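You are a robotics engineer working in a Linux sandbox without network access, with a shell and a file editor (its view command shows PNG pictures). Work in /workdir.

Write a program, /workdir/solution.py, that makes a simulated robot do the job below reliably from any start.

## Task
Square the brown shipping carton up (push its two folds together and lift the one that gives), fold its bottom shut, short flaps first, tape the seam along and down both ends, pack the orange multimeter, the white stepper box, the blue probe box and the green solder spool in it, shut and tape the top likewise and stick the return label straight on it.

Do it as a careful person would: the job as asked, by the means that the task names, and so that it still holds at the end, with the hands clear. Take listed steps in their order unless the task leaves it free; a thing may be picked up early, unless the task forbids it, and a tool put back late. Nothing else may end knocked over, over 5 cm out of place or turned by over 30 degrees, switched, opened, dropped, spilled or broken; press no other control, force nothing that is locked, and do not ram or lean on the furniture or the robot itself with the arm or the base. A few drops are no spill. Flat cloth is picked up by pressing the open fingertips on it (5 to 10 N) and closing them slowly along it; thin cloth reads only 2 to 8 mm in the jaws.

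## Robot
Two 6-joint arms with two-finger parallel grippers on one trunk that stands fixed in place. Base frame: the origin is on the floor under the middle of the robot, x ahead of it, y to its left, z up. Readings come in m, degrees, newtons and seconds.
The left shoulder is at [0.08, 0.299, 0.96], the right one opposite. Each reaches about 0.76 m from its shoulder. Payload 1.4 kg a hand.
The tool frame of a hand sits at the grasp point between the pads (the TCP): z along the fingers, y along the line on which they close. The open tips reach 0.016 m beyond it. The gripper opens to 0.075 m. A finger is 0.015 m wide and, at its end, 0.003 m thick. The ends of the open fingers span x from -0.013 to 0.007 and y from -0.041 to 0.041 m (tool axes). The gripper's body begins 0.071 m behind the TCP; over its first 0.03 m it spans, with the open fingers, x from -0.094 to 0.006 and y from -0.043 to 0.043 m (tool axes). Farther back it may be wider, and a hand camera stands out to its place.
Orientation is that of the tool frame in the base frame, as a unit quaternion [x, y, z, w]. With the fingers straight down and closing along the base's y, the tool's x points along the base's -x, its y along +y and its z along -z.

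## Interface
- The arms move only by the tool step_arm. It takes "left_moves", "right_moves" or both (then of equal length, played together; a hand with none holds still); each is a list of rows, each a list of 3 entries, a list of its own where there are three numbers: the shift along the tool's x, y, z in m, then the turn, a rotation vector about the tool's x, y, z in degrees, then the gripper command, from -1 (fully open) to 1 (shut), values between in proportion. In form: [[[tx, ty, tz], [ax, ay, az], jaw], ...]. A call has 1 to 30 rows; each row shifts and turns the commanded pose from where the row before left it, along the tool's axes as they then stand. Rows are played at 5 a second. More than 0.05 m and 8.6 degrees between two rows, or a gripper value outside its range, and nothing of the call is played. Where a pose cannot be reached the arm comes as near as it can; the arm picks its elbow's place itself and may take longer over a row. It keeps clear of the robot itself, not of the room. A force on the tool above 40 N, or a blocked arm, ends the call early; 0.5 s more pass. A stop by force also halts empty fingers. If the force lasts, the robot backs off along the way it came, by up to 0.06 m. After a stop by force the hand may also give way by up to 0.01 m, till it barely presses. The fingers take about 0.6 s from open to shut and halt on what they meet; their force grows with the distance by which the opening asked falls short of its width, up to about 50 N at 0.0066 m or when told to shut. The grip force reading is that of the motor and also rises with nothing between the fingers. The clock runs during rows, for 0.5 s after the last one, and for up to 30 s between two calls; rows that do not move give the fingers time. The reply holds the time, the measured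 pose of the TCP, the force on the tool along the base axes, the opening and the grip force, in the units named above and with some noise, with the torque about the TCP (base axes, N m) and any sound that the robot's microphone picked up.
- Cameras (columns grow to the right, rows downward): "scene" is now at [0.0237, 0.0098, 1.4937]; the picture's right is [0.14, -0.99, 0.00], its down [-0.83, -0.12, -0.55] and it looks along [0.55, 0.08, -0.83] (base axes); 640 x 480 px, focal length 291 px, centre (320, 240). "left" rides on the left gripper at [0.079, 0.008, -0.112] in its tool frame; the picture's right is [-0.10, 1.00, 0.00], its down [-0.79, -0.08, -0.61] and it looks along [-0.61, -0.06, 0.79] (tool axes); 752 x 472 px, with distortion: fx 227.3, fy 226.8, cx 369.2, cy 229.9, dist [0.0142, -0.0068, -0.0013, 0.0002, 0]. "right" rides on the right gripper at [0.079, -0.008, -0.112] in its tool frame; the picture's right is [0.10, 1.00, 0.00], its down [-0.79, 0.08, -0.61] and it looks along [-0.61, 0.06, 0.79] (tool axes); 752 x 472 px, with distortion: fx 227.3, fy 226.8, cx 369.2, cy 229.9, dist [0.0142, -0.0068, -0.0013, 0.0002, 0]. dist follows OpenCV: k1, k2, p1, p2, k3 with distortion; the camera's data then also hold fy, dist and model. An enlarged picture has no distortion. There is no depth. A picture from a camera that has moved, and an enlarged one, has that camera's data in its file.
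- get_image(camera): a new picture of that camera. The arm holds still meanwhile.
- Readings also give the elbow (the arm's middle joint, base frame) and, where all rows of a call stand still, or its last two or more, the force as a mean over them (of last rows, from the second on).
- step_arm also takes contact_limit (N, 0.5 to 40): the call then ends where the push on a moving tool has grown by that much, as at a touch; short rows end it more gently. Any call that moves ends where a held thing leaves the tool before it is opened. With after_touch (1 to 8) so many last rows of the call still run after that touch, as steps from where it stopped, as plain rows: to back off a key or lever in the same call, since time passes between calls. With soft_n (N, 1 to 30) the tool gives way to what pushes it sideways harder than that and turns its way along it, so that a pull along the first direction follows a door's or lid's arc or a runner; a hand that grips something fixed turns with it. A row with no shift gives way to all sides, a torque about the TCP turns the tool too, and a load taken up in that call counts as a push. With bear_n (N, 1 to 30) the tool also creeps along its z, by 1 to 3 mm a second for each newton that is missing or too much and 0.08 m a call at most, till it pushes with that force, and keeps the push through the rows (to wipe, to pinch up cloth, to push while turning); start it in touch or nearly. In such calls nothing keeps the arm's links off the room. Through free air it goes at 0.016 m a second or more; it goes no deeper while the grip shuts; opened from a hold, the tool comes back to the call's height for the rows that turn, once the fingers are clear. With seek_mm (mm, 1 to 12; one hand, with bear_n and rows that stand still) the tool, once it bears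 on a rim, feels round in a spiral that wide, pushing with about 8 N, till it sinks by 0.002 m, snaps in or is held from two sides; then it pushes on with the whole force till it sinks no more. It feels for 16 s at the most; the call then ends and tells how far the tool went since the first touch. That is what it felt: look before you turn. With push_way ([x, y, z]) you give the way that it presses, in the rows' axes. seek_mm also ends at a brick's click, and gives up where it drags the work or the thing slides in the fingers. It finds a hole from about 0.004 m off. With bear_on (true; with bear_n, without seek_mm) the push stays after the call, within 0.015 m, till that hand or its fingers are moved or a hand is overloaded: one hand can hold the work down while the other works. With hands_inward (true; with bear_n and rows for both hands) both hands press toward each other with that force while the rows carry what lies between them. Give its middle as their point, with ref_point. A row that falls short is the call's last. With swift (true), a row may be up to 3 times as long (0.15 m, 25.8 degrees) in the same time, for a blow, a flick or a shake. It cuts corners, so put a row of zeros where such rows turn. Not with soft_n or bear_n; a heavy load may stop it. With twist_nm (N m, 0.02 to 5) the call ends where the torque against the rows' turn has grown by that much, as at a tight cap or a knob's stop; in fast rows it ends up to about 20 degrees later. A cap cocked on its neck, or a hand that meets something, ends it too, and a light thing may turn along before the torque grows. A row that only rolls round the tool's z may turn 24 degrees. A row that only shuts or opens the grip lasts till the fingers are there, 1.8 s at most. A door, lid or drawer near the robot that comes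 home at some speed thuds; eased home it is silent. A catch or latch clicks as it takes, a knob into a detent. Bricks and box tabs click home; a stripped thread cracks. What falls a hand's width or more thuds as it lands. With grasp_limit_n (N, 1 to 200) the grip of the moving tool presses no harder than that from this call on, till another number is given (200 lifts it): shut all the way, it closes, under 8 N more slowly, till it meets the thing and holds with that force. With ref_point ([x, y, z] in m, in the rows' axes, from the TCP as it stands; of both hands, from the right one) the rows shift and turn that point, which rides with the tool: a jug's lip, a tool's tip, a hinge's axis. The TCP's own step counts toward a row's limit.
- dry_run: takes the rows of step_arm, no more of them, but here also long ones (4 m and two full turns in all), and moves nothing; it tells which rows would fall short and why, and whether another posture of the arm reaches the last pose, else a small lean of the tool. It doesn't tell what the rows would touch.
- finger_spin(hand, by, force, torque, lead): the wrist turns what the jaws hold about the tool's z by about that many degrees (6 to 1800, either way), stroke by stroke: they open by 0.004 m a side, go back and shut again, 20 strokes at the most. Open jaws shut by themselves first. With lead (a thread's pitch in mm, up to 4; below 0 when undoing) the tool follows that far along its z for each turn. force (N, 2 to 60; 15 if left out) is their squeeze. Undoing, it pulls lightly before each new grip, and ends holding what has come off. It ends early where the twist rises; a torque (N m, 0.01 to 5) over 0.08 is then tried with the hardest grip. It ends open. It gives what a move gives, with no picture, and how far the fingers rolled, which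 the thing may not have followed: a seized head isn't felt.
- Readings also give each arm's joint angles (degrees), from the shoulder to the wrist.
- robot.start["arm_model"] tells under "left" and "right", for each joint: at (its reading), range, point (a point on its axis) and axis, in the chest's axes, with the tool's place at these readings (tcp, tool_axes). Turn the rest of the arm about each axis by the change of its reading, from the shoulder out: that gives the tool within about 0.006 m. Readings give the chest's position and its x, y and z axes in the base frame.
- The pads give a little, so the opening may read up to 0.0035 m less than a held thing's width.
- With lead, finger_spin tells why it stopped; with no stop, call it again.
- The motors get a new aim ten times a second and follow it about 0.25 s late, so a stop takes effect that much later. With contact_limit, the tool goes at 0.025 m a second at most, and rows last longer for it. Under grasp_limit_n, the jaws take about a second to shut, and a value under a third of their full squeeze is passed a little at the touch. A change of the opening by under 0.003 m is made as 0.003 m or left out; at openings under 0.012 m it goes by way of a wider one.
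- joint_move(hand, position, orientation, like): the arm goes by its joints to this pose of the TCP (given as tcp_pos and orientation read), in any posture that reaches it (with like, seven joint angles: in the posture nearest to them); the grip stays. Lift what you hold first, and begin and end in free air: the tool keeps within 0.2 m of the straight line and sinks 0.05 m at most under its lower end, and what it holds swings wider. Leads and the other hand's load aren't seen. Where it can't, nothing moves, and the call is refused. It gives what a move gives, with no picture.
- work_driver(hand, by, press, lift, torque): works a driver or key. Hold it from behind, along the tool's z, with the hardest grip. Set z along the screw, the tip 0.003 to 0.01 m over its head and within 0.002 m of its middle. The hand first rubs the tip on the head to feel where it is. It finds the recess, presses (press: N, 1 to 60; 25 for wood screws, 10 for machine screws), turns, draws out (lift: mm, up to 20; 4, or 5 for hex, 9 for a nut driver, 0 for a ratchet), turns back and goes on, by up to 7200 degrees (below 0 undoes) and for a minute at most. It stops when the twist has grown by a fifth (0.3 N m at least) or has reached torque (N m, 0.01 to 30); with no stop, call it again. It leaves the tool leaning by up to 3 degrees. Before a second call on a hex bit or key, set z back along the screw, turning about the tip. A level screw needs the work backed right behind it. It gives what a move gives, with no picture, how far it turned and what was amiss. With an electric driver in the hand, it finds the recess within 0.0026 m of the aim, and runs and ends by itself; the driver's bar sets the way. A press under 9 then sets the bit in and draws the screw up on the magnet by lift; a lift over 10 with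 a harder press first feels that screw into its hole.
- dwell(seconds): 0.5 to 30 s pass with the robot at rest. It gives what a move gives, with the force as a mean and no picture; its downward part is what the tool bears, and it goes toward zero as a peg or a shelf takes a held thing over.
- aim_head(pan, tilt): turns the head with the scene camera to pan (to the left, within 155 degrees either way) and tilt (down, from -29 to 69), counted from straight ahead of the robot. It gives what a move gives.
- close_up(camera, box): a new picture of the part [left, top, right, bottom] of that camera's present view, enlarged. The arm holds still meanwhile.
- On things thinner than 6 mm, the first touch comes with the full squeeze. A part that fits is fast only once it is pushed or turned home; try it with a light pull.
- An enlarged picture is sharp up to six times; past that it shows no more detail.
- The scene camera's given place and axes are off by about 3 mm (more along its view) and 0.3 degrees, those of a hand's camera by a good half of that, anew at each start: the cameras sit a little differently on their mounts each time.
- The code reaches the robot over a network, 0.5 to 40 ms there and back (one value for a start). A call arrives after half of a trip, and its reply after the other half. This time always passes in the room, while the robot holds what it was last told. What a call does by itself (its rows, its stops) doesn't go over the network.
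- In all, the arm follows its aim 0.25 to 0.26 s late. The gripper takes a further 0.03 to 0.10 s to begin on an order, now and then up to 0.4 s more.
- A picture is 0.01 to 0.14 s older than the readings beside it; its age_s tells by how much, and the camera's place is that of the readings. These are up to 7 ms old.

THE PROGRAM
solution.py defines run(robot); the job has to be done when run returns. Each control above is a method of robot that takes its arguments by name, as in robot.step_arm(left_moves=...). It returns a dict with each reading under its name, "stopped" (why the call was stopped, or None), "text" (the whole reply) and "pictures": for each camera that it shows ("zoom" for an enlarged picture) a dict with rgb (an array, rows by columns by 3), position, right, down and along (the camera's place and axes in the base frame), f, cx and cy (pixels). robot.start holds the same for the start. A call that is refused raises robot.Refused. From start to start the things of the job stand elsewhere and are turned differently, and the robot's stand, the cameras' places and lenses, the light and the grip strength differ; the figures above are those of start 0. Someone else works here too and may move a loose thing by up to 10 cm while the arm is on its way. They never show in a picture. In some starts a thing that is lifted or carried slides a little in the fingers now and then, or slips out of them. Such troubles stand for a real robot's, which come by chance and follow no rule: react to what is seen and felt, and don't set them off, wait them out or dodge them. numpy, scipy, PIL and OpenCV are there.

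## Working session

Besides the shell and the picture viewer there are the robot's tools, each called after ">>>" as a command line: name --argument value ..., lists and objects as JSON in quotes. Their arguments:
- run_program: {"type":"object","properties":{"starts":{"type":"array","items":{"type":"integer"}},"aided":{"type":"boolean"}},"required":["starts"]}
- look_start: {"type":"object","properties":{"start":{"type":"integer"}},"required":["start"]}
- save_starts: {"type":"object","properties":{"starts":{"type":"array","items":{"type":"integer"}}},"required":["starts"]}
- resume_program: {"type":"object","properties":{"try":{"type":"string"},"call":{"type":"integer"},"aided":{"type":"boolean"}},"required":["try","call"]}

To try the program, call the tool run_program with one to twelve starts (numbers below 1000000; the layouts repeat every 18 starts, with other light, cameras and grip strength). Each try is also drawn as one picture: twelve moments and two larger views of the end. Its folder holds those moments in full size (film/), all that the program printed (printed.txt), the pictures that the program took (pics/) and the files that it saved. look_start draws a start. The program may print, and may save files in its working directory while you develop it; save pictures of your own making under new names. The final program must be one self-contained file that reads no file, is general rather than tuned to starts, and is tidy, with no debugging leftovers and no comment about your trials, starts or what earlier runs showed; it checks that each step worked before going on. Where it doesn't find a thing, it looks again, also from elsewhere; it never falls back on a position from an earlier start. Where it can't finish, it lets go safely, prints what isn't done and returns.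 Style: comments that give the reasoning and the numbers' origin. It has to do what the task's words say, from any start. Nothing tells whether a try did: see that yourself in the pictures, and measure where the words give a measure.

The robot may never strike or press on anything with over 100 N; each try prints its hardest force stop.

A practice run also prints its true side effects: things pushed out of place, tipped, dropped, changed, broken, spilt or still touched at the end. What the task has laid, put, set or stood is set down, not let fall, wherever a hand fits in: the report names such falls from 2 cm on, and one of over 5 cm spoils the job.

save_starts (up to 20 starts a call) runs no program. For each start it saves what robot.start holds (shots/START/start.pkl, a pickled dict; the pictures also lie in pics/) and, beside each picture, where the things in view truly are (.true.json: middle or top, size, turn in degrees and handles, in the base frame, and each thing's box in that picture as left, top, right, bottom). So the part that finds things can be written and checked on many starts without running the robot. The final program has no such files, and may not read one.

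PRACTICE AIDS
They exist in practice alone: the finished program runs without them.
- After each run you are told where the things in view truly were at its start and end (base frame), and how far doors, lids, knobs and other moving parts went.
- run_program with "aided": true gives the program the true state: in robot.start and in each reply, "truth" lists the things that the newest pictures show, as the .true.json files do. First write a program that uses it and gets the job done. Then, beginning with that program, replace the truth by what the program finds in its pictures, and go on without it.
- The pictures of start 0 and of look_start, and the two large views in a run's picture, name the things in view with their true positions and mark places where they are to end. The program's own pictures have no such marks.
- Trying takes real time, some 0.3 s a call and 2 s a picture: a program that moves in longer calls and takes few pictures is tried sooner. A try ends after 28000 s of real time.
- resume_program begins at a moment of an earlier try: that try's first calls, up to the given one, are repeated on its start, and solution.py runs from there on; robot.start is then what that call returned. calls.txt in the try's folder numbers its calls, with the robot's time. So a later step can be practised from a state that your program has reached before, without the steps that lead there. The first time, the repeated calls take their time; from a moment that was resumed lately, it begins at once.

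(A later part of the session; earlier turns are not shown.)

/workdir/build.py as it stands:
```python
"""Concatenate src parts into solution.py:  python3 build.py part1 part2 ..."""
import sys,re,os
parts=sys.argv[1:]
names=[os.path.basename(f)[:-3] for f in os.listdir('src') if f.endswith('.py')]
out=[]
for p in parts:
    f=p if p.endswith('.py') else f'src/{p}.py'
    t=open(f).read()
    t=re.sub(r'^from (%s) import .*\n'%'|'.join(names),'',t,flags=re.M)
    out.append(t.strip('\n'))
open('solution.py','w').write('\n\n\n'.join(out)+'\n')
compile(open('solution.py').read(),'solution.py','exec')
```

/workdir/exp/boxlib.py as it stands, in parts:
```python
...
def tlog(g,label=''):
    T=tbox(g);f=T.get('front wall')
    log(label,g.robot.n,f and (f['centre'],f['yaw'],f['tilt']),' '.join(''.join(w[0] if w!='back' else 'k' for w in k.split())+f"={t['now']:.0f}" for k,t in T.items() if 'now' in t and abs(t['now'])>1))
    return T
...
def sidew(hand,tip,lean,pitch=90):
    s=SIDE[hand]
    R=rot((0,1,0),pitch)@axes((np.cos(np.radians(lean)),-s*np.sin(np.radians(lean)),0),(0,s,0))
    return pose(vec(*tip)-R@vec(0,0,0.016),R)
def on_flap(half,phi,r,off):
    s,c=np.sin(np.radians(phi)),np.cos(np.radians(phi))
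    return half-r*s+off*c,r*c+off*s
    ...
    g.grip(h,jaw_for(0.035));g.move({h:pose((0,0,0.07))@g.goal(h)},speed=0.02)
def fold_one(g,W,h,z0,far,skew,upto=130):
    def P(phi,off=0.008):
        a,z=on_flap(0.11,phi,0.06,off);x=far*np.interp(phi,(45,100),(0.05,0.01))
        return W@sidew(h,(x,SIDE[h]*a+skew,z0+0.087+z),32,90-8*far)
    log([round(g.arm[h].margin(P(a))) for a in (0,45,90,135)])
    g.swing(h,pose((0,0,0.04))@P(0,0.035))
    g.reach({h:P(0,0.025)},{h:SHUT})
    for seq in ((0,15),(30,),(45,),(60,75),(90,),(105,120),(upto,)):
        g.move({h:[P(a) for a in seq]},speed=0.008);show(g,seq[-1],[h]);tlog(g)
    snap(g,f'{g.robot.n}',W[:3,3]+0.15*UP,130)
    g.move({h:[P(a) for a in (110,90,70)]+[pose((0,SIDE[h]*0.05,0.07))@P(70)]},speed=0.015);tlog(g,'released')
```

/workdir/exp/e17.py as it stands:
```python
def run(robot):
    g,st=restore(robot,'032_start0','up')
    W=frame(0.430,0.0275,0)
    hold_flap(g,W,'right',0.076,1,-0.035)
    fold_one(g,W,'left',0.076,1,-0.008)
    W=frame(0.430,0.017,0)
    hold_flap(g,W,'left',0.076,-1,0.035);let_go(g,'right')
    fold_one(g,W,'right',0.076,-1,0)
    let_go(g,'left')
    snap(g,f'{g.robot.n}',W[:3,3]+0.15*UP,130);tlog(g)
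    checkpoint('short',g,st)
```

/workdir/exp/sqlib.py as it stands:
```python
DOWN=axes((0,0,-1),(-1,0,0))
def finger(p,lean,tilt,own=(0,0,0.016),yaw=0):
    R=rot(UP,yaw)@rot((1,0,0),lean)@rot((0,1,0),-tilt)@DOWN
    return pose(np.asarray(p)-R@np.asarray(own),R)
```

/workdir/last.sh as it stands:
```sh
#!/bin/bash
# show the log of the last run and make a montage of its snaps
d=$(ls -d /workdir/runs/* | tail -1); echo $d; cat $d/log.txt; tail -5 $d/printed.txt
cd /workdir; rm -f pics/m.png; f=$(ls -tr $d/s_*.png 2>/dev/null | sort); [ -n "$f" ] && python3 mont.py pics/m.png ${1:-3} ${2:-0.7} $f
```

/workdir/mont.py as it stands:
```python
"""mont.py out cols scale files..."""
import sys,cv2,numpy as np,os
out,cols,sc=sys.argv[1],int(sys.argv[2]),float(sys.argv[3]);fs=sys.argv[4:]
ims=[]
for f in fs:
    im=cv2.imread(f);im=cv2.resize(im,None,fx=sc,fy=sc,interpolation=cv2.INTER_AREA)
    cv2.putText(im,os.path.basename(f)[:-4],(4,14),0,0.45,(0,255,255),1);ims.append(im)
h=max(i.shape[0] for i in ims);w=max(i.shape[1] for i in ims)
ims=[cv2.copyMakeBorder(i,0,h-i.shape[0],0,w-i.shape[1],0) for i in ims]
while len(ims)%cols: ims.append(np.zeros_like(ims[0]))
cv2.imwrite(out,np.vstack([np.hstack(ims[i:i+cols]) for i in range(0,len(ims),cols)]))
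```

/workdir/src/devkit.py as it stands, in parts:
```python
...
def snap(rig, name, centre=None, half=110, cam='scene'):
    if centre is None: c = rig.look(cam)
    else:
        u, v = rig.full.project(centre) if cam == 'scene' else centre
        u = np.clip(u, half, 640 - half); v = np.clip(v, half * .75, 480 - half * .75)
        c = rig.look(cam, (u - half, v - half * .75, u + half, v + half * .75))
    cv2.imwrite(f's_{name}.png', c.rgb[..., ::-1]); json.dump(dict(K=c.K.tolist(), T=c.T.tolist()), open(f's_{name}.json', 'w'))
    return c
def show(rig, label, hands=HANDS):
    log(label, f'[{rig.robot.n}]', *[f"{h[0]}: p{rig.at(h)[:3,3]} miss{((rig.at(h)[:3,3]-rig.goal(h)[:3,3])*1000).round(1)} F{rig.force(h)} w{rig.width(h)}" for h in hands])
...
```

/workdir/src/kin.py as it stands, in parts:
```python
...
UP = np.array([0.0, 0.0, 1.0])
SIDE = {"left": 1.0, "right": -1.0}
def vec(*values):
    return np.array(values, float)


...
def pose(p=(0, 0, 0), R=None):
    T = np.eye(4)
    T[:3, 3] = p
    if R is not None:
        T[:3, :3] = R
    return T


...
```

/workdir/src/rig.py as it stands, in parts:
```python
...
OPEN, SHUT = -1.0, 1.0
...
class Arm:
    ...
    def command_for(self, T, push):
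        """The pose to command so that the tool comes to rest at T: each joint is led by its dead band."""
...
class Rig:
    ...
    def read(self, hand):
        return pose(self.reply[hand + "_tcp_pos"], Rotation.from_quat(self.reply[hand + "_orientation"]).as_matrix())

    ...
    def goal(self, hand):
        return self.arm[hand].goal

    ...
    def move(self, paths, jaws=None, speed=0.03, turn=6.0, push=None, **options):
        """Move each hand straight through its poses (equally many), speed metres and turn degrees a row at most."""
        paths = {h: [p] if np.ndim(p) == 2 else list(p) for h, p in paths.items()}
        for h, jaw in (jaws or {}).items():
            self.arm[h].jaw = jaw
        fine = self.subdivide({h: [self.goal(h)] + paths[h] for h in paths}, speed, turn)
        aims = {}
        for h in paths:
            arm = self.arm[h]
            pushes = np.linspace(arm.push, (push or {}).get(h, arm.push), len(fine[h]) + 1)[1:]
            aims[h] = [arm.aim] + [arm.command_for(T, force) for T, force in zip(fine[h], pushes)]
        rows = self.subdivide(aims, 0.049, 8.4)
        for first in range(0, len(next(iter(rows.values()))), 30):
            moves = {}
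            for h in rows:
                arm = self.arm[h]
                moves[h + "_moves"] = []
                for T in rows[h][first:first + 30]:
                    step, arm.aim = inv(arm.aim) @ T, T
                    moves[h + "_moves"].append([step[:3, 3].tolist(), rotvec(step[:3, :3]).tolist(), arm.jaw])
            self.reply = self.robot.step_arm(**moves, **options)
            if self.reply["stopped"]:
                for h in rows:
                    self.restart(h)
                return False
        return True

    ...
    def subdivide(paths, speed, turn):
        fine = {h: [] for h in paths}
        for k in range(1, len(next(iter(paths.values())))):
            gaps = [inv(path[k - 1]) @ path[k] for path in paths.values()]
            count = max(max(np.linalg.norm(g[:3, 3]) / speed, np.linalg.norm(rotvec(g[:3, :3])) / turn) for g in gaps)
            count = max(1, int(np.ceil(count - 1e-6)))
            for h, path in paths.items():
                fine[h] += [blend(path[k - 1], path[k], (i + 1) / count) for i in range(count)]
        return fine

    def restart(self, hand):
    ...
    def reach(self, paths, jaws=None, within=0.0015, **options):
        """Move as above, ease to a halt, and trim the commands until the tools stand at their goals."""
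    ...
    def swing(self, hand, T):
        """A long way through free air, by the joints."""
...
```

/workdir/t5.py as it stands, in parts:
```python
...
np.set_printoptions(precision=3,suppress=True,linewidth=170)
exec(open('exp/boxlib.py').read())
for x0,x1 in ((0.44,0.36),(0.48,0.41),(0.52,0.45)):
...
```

>>> resume_program --try "032_start0" --call 158 --aided true

```text
start 0: the program ran to its end; ended at 202 s after 56 calls; force stops 0; side effects: none; picture: runs/034_start0/film.png
truly, at the start (base frame, m): brown shipping carton middle [0.487, 0.125, 0.742], turned -90.0 degrees; orange multimeter middle [0.372, 0.333, 0.755], turned 164.0 degrees; brown shipping carton inside top [0.447, 0.125, 0.818], turned -90.0 degrees; white stepper box middle [0.362, 0.445, 0.759], turned -40.0 degrees; blue probe box middle [0.495, 0.316, 0.752], turned -167.0 degrees; green solder spool middle [0.492, -0.36, 0.754], turned -75.0 degrees; return label middle [0.597, 0.36, 0.815], turned -90.0 degrees; brown shipping carton back bottom flap middle [0.403, -0.025, 0.751], turned to 0.0 degrees (shut 90.0, open 0.0); brown shipping carton left bottom flap middle [0.407, 0.16, 0.748], turned to 0.0 degrees (shut 90.0, open 0.0); brown shipping carton front bottom flap middle [0.403, 0.125, 0.742], turned to 0.0 degrees (shut 90.0, open 0.0); brown shipping carton back wall middle [0.487, -0.025, 0.751], turned to 178.0 degrees (shut 90.0, open 0.0); brown shipping carton left wall middle [0.487, 0.16, 0.748], turned to 2.0 degrees (shut 90.0, open 0.0); brown shipping carton left top flap middle [0.567, 0.16, 0.748], turned to 0.0 degrees (shut 90.0, open 0.0); brown shipping carton back top flap middle [0.571, -0.025, 0.751], turned to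 0.0 degrees (shut 90.0, open 0.0); white sleeve middle [0.399, 0.586, 0.762], turned 90.0 degrees; label feeder middle [0.623, 0.36, 0.777], turned -90.0 degrees
truly, at the end (base frame, m): brown shipping carton middle [0.359, 0.006, 0.861], turned -90.0 degrees; orange multimeter middle [0.372, 0.333, 0.755], turned 164.0 degrees; brown shipping carton inside top [0.436, 0.007, 0.901], turned -90.0 degrees; white stepper box middle [0.362, 0.445, 0.759], turned -40.0 degrees; blue probe box middle [0.495, 0.316, 0.752], turned -167.0 degrees; green solder spool middle [0.492, -0.36, 0.754], turned -75.0 degrees; return label middle [0.597, 0.36, 0.815], turned -90.0 degrees; brown shipping carton right bottom flap middle [0.438, -0.076, 0.923], turned to 58.1 degrees (shut 90.0, open 0.0); brown shipping carton front bottom flap middle [0.358, 0.006, 0.945], turned to -1.1 degrees (shut 90.0, open 0.0); brown shipping carton left bottom flap middle [0.435, 0.113, 0.941], turned to 3.1 degrees (shut 90.0, open 0.0); brown shipping carton right wall middle [0.437, -0.108, 0.861], turned to 87.7 degrees (shut 90.0, open 0.0); brown shipping carton back bottom flap middle [0.514, 0.001, 0.945], turned to -2.2 degrees (shut 90.0, open 0.0); brown shipping carton left wall middle [0.435, 0.116, 0.861], turned to 87.7 degrees (shut 90.0, open 0.0); brown shipping carton back wall middle [0.513, 0.001, 0.861], turned to 92.3 degrees (shut 90.0, open 0.0); brown shipping carton right top flap middle [0.437, -0.108, 0.782], turned to -0.0 degrees (shut 90.0, open 0.0); brown shipping carton front top flap middle [0.359, 0.006, 0.778], turned to -0.3 degrees (shut 90.0, open 0.0)
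truly, parts that move: brown shipping carton back bottom flap turns from 90 (shut) to 0 (open) degrees: 0 at the start, -3.6 to 0.9 on the way, -2.2 at the end; brown shipping carton left bottom flap turns from 90 (shut) to 0 (open) degrees: 0 at the start, 0 to 15.1 on the way, 3.1 at the end; brown shipping carton front bottom flap turns from 90 (shut) to 0 (open) degrees: 0 at the start, -2 to 0.3 on the way, -1.1 at the end; brown shipping carton back wall turns from 90 (shut) to 0 (open) degrees: 178 at the start, 72.6 to 178 on the way, 92.3 at the end; brown shipping carton left wall turns from 90 (shut) to 0 (open) degrees: 2 at the start, 2 to 107.4 on the way, 87.7 at the end; brown shipping carton left top flap turns from 90 (shut) to 0 (open) degrees: 0 at the start, 0 to 0 on the way, 0 at the end; brown shipping carton back top flap turns from 90 (shut) to 0 (open) degrees: 0 at the start, 0 to 0.8 on the way, 0.6 at the end; brown shipping carton right bottom flap turns from 90 (shut) to 0 (open) degrees: -0 at the start, -0 to 112.4 on the way, 58.1 at the end
```

```bash
cd /workdir; ./last.sh 3 0.7
```

```text
/workdir/runs/034_start0
w 0.0027
[31, 36, 50, 57]
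15 [166] l: p[0.4804 0.1386 0.9737] miss[ 2.2  8.4 -0.8] F[-8.2  5.4 -3.4] w0.0
 167 ([0.357, 0.038, 0.861], -90.0, 90) kw=98 lbf=7 rw=82 lw=82
30 [168] l: p[0.4823 0.1287 0.9696] miss[ 4.2 13.8 -0.8] F[-9.3  5.8 -3.4] w0.0
 169 ([0.359, 0.03, 0.861], -91.0, 90) kw=97 lbf=11 rw=83 lw=83
45 [170] l: p[0.4817 0.1191 0.9615] miss[ 3.6 17.9 -1. ] F[0.3 4.6 3.2] w0.0
 171 ([0.359, -0.003, 0.862], -91.0, 90) kw=85 lbf=14 rw=95 lw=95
75 [172] l: p[0.4598 0.1138 0.9396] miss[ 3.6 31.7  2. ] F[9.4 4.2 4.9] w0.0
 173 ([0.362, -0.016, 0.862], -91.0, 90) kw=82 lbf=14 rw=98 lw=98
90 [174] l: p[0.4535 0.1121 0.929 ] miss[ 8.1 34.2  6.6] F[8.2 5.7 6.2] w0.0
 175 ([0.363, -0.02, 0.861], -91.0, 90) kw=81 lbf=14 rw=99 lw=99
120 [176] l: p[0.4506 0.1132 0.9066] miss[12.5 31.2 15.3] F[-0.8  8.9 11.7] w0.0
 177 ([0.363, -0.026, 0.861], -92.0, 90) kw=79 lbf=15 rw=101 lw=101
130 [178] l: p[0.4606 0.1139 0.9055] miss[22.5 27.1 23.5] F[-0.2  8.2 14.7] w0.0
 179 ([0.364, -0.026, 0.861], -92.0, 90) kw=79 lbf=15 rw=101 lw=101
released 182 ([0.366, -0.036, 0.862], -91.0, 89) kw=73 lbf=3 rw=107 lw=107
w 0.0025
[18, 24, 28, 36]
15 [194] r: p[ 0.3784 -0.109   0.971 ] miss[ -3.5 -15.3  -3.5] F[-7.6 -6.1 -2.8] w0.0
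 195 ([0.357, 0.003, 0.862], -90.0, 90) rbf=12 kw=93 lbf=3 rw=87 lw=87
30 [196] r: p[ 0.3767 -0.0979  0.9681] miss[ -5.2 -19.5  -2.3] F[-9.4 -8.1 -2. ] w0.0
 197 ([0.358, 0.004, 0.862], -90.0, 90) rbf=22 kw=93 lbf=3 rw=87 lw=87
45 [198] r: p[ 0.3775 -0.0843  0.9609] miss[ -4.4 -19.6  -1.6] F[-0.1 -6.4  3.7] w0.0
 199 ([0.358, 0.004, 0.862], -90.0, 90) rbf=36 kw=93 lbf=3 rw=87 lw=87
75 [200] r: p[ 0.385  -0.0642  0.941 ] miss[-18.7 -18.6   3.3] F[-12.4  -8.3   1.6] w0.0
 201 ([0.361, 0.006, 0.863], -89.0, 90) kbf=-4 rbf=62 kw=95 lbf=3 rw=85 lw=85
90 [202] r: p[ 0.3918 -0.058   0.9299] miss[-22.8 -16.5   7.5] F[-14.4  -7.2   3. ] w0.0
 203 ([0.366, 0.008, 0.863], -88.0, 90) kbf=-3 rbf=76 fbf=-2 kw=93 lbf=3 rw=87 lw=87 ftf=-3
120 [204] r: p[ 0.4215 -0.0405  0.8998] miss[-0.4  5.   8.4] F[-0.4  1.3  5.7] w0.0
 205 ([0.365, 0.006, 0.863], -89.0, 90) kbf=-2 rbf=107 fbf=-2 kw=93 lbf=3 rw=87 lw=87
130 [206] r: p[ 0.425  -0.0416  0.8929] miss[ 3.2  8.7 10.9] F[0.3 1.6 6.1] w0.0
 207 ([0.364, 0.006, 0.863], -89.0, 90) kbf=-2 rbf=112 fbf=-2 kw=93 lbf=3 rw=87 lw=87
released 210 ([0.359, 0.005, 0.863], -90.0, 90) kbf=-2 rbf=58 fbf=-1 kw=92 lbf=3 rw=88 lw=88
 214 ([0.359, 0.006, 0.861], -90.0, 90) kbf=-2 rbf=58 fbf=-1 kw=92 lbf=3 rw=88 lw=88
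CHECKPOINT short call 214 t 202.1
```

View /workdir/pics/m.png

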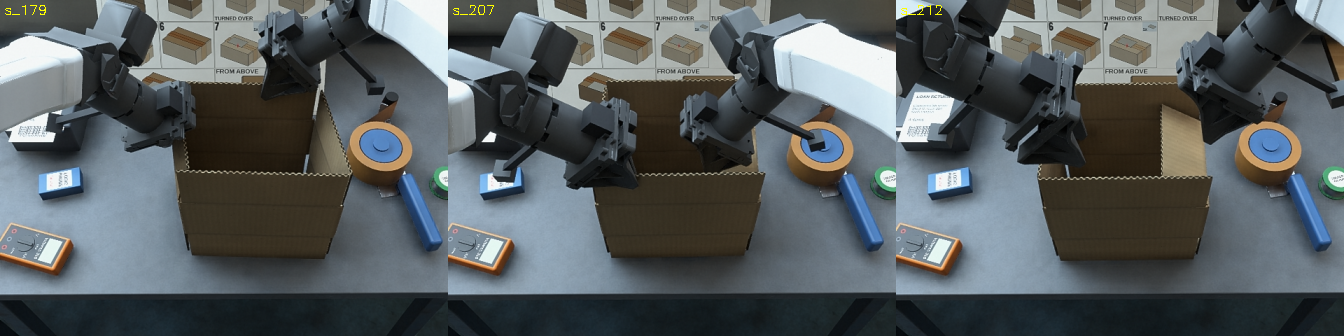

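```bash
cd /workdir; python3 - <<'EOF'
t=open('src/rig.py').read()
old=t[t.index("        fine = self.subdivide({h: [self.goal(h)]"):t.index("        rows = self.subdivide(aims")]
new='''        fine, shares = self.subdivide({h: [self.goal(h)] + paths[h] for h in paths}, speed, turn)
        aims = {}
        for h in paths:
            arm, count = self.arm[h], len(paths[h])
            wanted = np.asarray((push or {}).get(h, arm.push), float)
            pushes = np.linspace(arm.push, wanted, count + 1) if wanted.ndim == 1 else np.vstack([arm.push, wanted])
            pushes = np.column_stack([np.interp(shares, range(count + 1), part) for part in pushes.T])
            aims[h] = [arm.aim] + [arm.command_for(T, force) for T, force in zip(fine[h], pushes)]
'''
t=t.replace(old,new).replace("rows = self.subdivide(aims, 0.049, 8.4)","rows = self.subdivide(aims, 0.049, 8.4)[0]")
t=t.replace("        fine = {h: [] for h in paths}\n","        fine, shares = {h: [] for h in paths}, []\n")
t=t.replace("""for i in range(count)]
        return fine""","""for i in range(count)]
            shares += [k - 1 + (i + 1) / count for i in range(count)]
        return fine, shares""")
open('src/rig.py','w').write(t)
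t=open('exp/boxlib.py').read()
t=t[:t.index("def fold_one")]+'''def other(h): return 'left' if h=='right' else 'right'
def fold_one(g,W,h,z0,far,skew,upto=145,F=4.2):
    o=other(h)
    def P(phi,off=0.008):
        a,z=on_flap(0.11,phi,0.063,off);x=far*np.interp(phi,(55,110),(0.05,0.015))
        return W@sidew(h,(x,SIDE[h]*a+skew,z0+0.087+z),np.interp(phi,(90,140),(32,26)),90-8*far)
    f=lambda phi:W[:3,:3]@vec(0,-SIDE[h]*np.cos(np.radians(phi)),-np.sin(np.radians(phi)))*F*min(1,phi/12)
    g.swing(h,pose((0,0,0.04))@P(0,0.035))
    g.reach({h:P(0,0.025)},{h:SHUT})
    for seq in ((0,7,15),(22,30),(45,),(60,75),(90,),(105,120),(135,),(upto,)):
        g.move({h:[P(a) for a in seq],o:[g.goal(o)]*len(seq)},speed=0.008,push={h:[f(a) for a in seq],o:[-f(a)*vec(1,1,0) for a in seq]});show(g,seq[-1],[h]);tlog(g)
    snap(g,f'{g.robot.n}',W[:3,3]+0.15*UP,130)
    g.move({h:[P(a) for a in (120,100,80)],o:[g.goal(o)]*3},speed=0.015,push={h:vec(0,0,0),o:vec(0,0,0)})
    g.move({h:pose((0,SIDE[h]*0.05,0.08))@P(80)});tlog(g,'released')
'''
open('exp/boxlib.py','w').write(t)
EOF
python3 build.py kin rig calib devkit exp/sqlib.py exp/boxlib.py exp/e17.py
```

```text
(no output)
```

>>> resume_program --try "032_start0" --call 158 --aided true

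```text
start 0: the program ran to its end; ended at 210 s after 65 calls; force stops 0; side effects: none; picture: runs/035_start0/film.png
truly, at the start (base frame, m): brown shipping carton middle [0.487, 0.125, 0.742], turned -90.0 degrees; orange multimeter middle [0.372, 0.333, 0.755], turned 164.0 degrees; brown shipping carton inside top [0.447, 0.125, 0.818], turned -90.0 degrees; white stepper box middle [0.362, 0.445, 0.759], turned -40.0 degrees; blue probe box middle [0.495, 0.316, 0.752], turned -167.0 degrees; green solder spool middle [0.492, -0.36, 0.754], turned -75.0 degrees; return label middle [0.597, 0.36, 0.815], turned -90.0 degrees; brown shipping carton back bottom flap middle [0.403, -0.025, 0.751], turned to 0.0 degrees (shut 90.0, open 0.0); brown shipping carton left bottom flap middle [0.407, 0.16, 0.748], turned to 0.0 degrees (shut 90.0, open 0.0); brown shipping carton front bottom flap middle [0.403, 0.125, 0.742], turned to 0.0 degrees (shut 90.0, open 0.0); brown shipping carton back wall middle [0.487, -0.025, 0.751], turned to 178.0 degrees (shut 90.0, open 0.0); brown shipping carton left wall middle [0.487, 0.16, 0.748], turned to 2.0 degrees (shut 90.0, open 0.0); brown shipping carton left top flap middle [0.567, 0.16, 0.748], turned to 0.0 degrees (shut 90.0, open 0.0); brown shipping carton back top flap middle [0.571, -0.025, 0.751], turned to 0.0 degrees (shut 90.0, open 0.0); white sleeve middle [0.399, 0.586, 0.762], turned 90.0 degrees; label feeder middle [0.623, 0.36, 0.777], turned -90.0 degrees
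truly, at the end (base frame, m): brown shipping carton middle [0.356, 0.025, 0.861], turned -90.0 degrees; orange multimeter middle [0.372, 0.333, 0.755], turned 164.0 degrees; brown shipping carton inside top [0.432, 0.025, 0.901], turned -90.0 degrees; white stepper box middle [0.362, 0.445, 0.759], turned -40.0 degrees; blue probe box middle [0.495, 0.316, 0.752], turned -167.0 degrees; green solder spool middle [0.492, -0.36, 0.754], turned -75.0 degrees; return label middle [0.597, 0.36, 0.815], turned -90.0 degrees; brown shipping carton front bottom flap middle [0.355, 0.025, 0.945], turned to -0.8 degrees (shut 90.0, open 0.0); brown shipping carton right bottom flap middle [0.434, -0.053, 0.909], turned to 81.3 degrees (shut 90.0, open 0.0); brown shipping carton left bottom flap middle [0.431, 0.096, 0.912], turned to 77.3 degrees (shut 90.0, open 0.0); brown shipping carton right wall middle [0.432, -0.09, 0.861], turned to 87.4 degrees (shut 90.0, open 0.0); brown shipping carton back bottom flap middle [0.509, 0.018, 0.945], turned to 0.1 degrees (shut 90.0, open 0.0); brown shipping carton left wall middle [0.433, 0.133, 0.861], turned to 87.4 degrees (shut 90.0, open 0.0); brown shipping carton back wall middle [0.509, 0.018, 0.861], turned to 92.6 degrees (shut 90.0, open 0.0); brown shipping carton right top flap middle [0.432, -0.09, 0.782], turned to -0.0 degrees (shut 90.0, open 0.0); brown shipping carton front top flap middle [0.355, 0.025, 0.778], turned to -0.7 degrees (shut 90.0, open 0.0)
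truly, parts that move: brown shipping carton back bottom flap turns from 90 (shut) to 0 (open) degrees: 0 at the start, -0.7 to 0.8 on the way, 0.1 at the end; brown shipping carton left bottom flap turns from 90 (shut) to 0 (open) degrees: 0 at the start, 0 to 147.7 on the way, 77.3 at the end; brown shipping carton front bottom flap turns from 90 (shut) to 0 (open) degrees: 0 at the start, -3.9 to 0.3 on the way, -0.8 at the end; brown shipping carton back wall turns from 90 (shut) to 0 (open) degrees: 178 at the start, 87.5 to 178 on the way, 92.6 at the end; brown shipping carton left wall turns from 90 (shut) to 0 (open) degrees: 2 at the start, 2 to 92.5 on the way, 87.4 at the end; brown shipping carton left top flap turns from 90 (shut) to 0 (open) degrees: 0 at the start, 0 to 0 on the way, 0 at the end; brown shipping carton back top flap turns from 90 (shut) to 0 (open) degrees: 0 at the start, -3.2 to 0.1 on the way, -0 at the end; brown shipping carton right bottom flap turns from 90 (shut) to 0 (open) degrees: -0 at the start, -0 to 154.7 on the way, 81.3 at the end
```

```bash
cd /workdir; ./last.sh 3 0.7
```

```text
/workdir/runs/035_start0
w 0.0025
15 [168] l: p[0.4801 0.1258 0.98  ] miss[ 2.  -3.6  2.7] F[-6.9  6.8 -1.6] w0.0
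 169 ([0.355, 0.039, 0.861], -90.0, 90) kw=98 lbf=17 rw=82 lw=82
30 [170] l: p[0.479  0.1096 0.9755] miss[ 0.9 -3.8  2.5] F[-6.1  5.5  0.9] w0.0
 171 ([0.355, 0.039, 0.861], -90.0, 90) fbf=-1 kw=98 lbf=28 rw=82 lw=82
45 [172] l: p[0.478  0.0958 0.9664] miss[-0.1 -3.3  1.7] F[0.5 3.4 5.1] w0.0
 173 ([0.355, 0.036, 0.862], -90.0, 90) fbf=-2 kw=97 lbf=41 rw=83 lw=83
75 [174] l: p[0.4759 0.0794 0.9495] miss[10.5  0.2 11. ] F[9.6 0.1 7.1] w0.0
 175 ([0.354, 0.033, 0.861], -91.0, 90) fbf=-4 kw=95 lbf=59 rw=85 lw=85
90 [176] l: p[0.4741 0.0742 0.9395] miss[18.2 -0.7 17.1] F[8.8 0.  7.6] w0.0
 177 ([0.352, 0.029, 0.861], -91.0, 90) fbf=-3 kw=94 lbf=68 rw=86 lw=86
120 [178] l: p[0.4481 0.0798 0.8858] miss[ 5.   1.2 -4.6] F[-0.4  0.4  4.4] w0.0
 179 ([0.348, 0.026, 0.861], -90.0, 90) fbf=-1 kw=93 lbf=119 rw=87 lw=87 ktf=-3
135 [180] l: p[0.4441 0.0923 0.8711] miss[ 1.1  5.8 -5.2] F[-1.5 -2.3  4.6] w0.0
 181 ([0.349, 0.026, 0.861], -91.0, 90) fbf=-1 kw=93 lbf=137 rw=87 lw=87 ktf=-3
145 [182] l: p[0.439  0.1018 0.8605] miss[-4.   7.9 -7.7] F[ 0.2 -3.8  4.3] w0.0
 183 ([0.349, 0.032, 0.861], -91.0, 90) fbf=-1 kw=95 lbf=148 lw=85 ktf=-3
released 187 ([0.35, 0.027, 0.861], -91.0, 90) fbf=-1 kw=93 lbf=77 rw=87 lw=87
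w 0.0025
15 [200] r: p[ 0.3833 -0.0896  0.9756] miss[ 1.4  3.3 -1.7] F[-8.6 -7.5 -3.7] w0.0
 201 ([0.352, 0.024, 0.862], -90.0, 90) rbf=10 kw=92 lbf=77 rw=88 lw=88
30 [202] r: p[ 0.3825 -0.0818  0.9682] miss[ 0.6 -4.9 -4.8] F[-7.4 -9.3 -1.8] w0.0
 203 ([0.353, 0.024, 0.862], -90.0, 90) rbf=16 kw=88 lbf=77 rw=92 lw=92
45 [204] r: p[ 0.3819 -0.0691  0.9596] miss[ 0.  -6.6 -5.1] F[-0.5 -6.   3.6] w0.0
 205 ([0.353, 0.024, 0.861], -90.0, 90) rbf=31 kw=88 lbf=77 rw=92 lw=92
75 [206] r: p[ 0.3823 -0.0477  0.9373] miss[-12.3  -5.   -1.2] F[-9.1 -6.2  3.6] w0.0
 207 ([0.353, 0.024, 0.861], -90.0, 90) rbf=64 kw=88 lbf=77 rw=92 lw=92
90 [208] r: p[ 0.3856 -0.0433  0.9186] miss[-18.6  -4.8  -3.9] F[-10.3  -3.5   2.5] w0.0
 209 ([0.355, 0.024, 0.862], -90.0, 90) rbf=91 kw=88 lbf=77 rw=92 lw=92 ftf=-1
120 [210] r: p[ 0.4147 -0.0428  0.8878] miss[-2.3 -0.7 -2.5] F[0.6 2.3 6.3] w0.0
 211 ([0.357, 0.025, 0.861], -90.0, 90) rbf=124 kw=93 lbf=77 rw=87 lw=87 ftf=-1
135 [212] r: p[ 0.4164 -0.0533  0.8731] miss[-0.6 -3.4 -3.2] F[0.1 2.5 5. ] w0.0
 213 ([0.357, 0.025, 0.861], -90.0, 90) rbf=144 kw=93 lbf=77 rw=87 lw=87
145 [214] r: p[ 0.4171 -0.0612  0.8655] miss[ 0.1 -3.9 -2.7] F[-1.6  3.1  5.1] w0.0
 215 ([0.356, 0.025, 0.861], -90.0, 90) rbf=155 kw=93 lbf=77 rw=87 lw=87
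released 219 ([0.356, 0.025, 0.861], -90.0, 90) rbf=81 kw=93 lbf=77 rw=87 lw=87
 223 ([0.356, 0.025, 0.861], -90.0, 90) rbf=81 kw=93 lbf=77 rw=87 lw=87
CHECKPOINT short call 223 t 210.2
```

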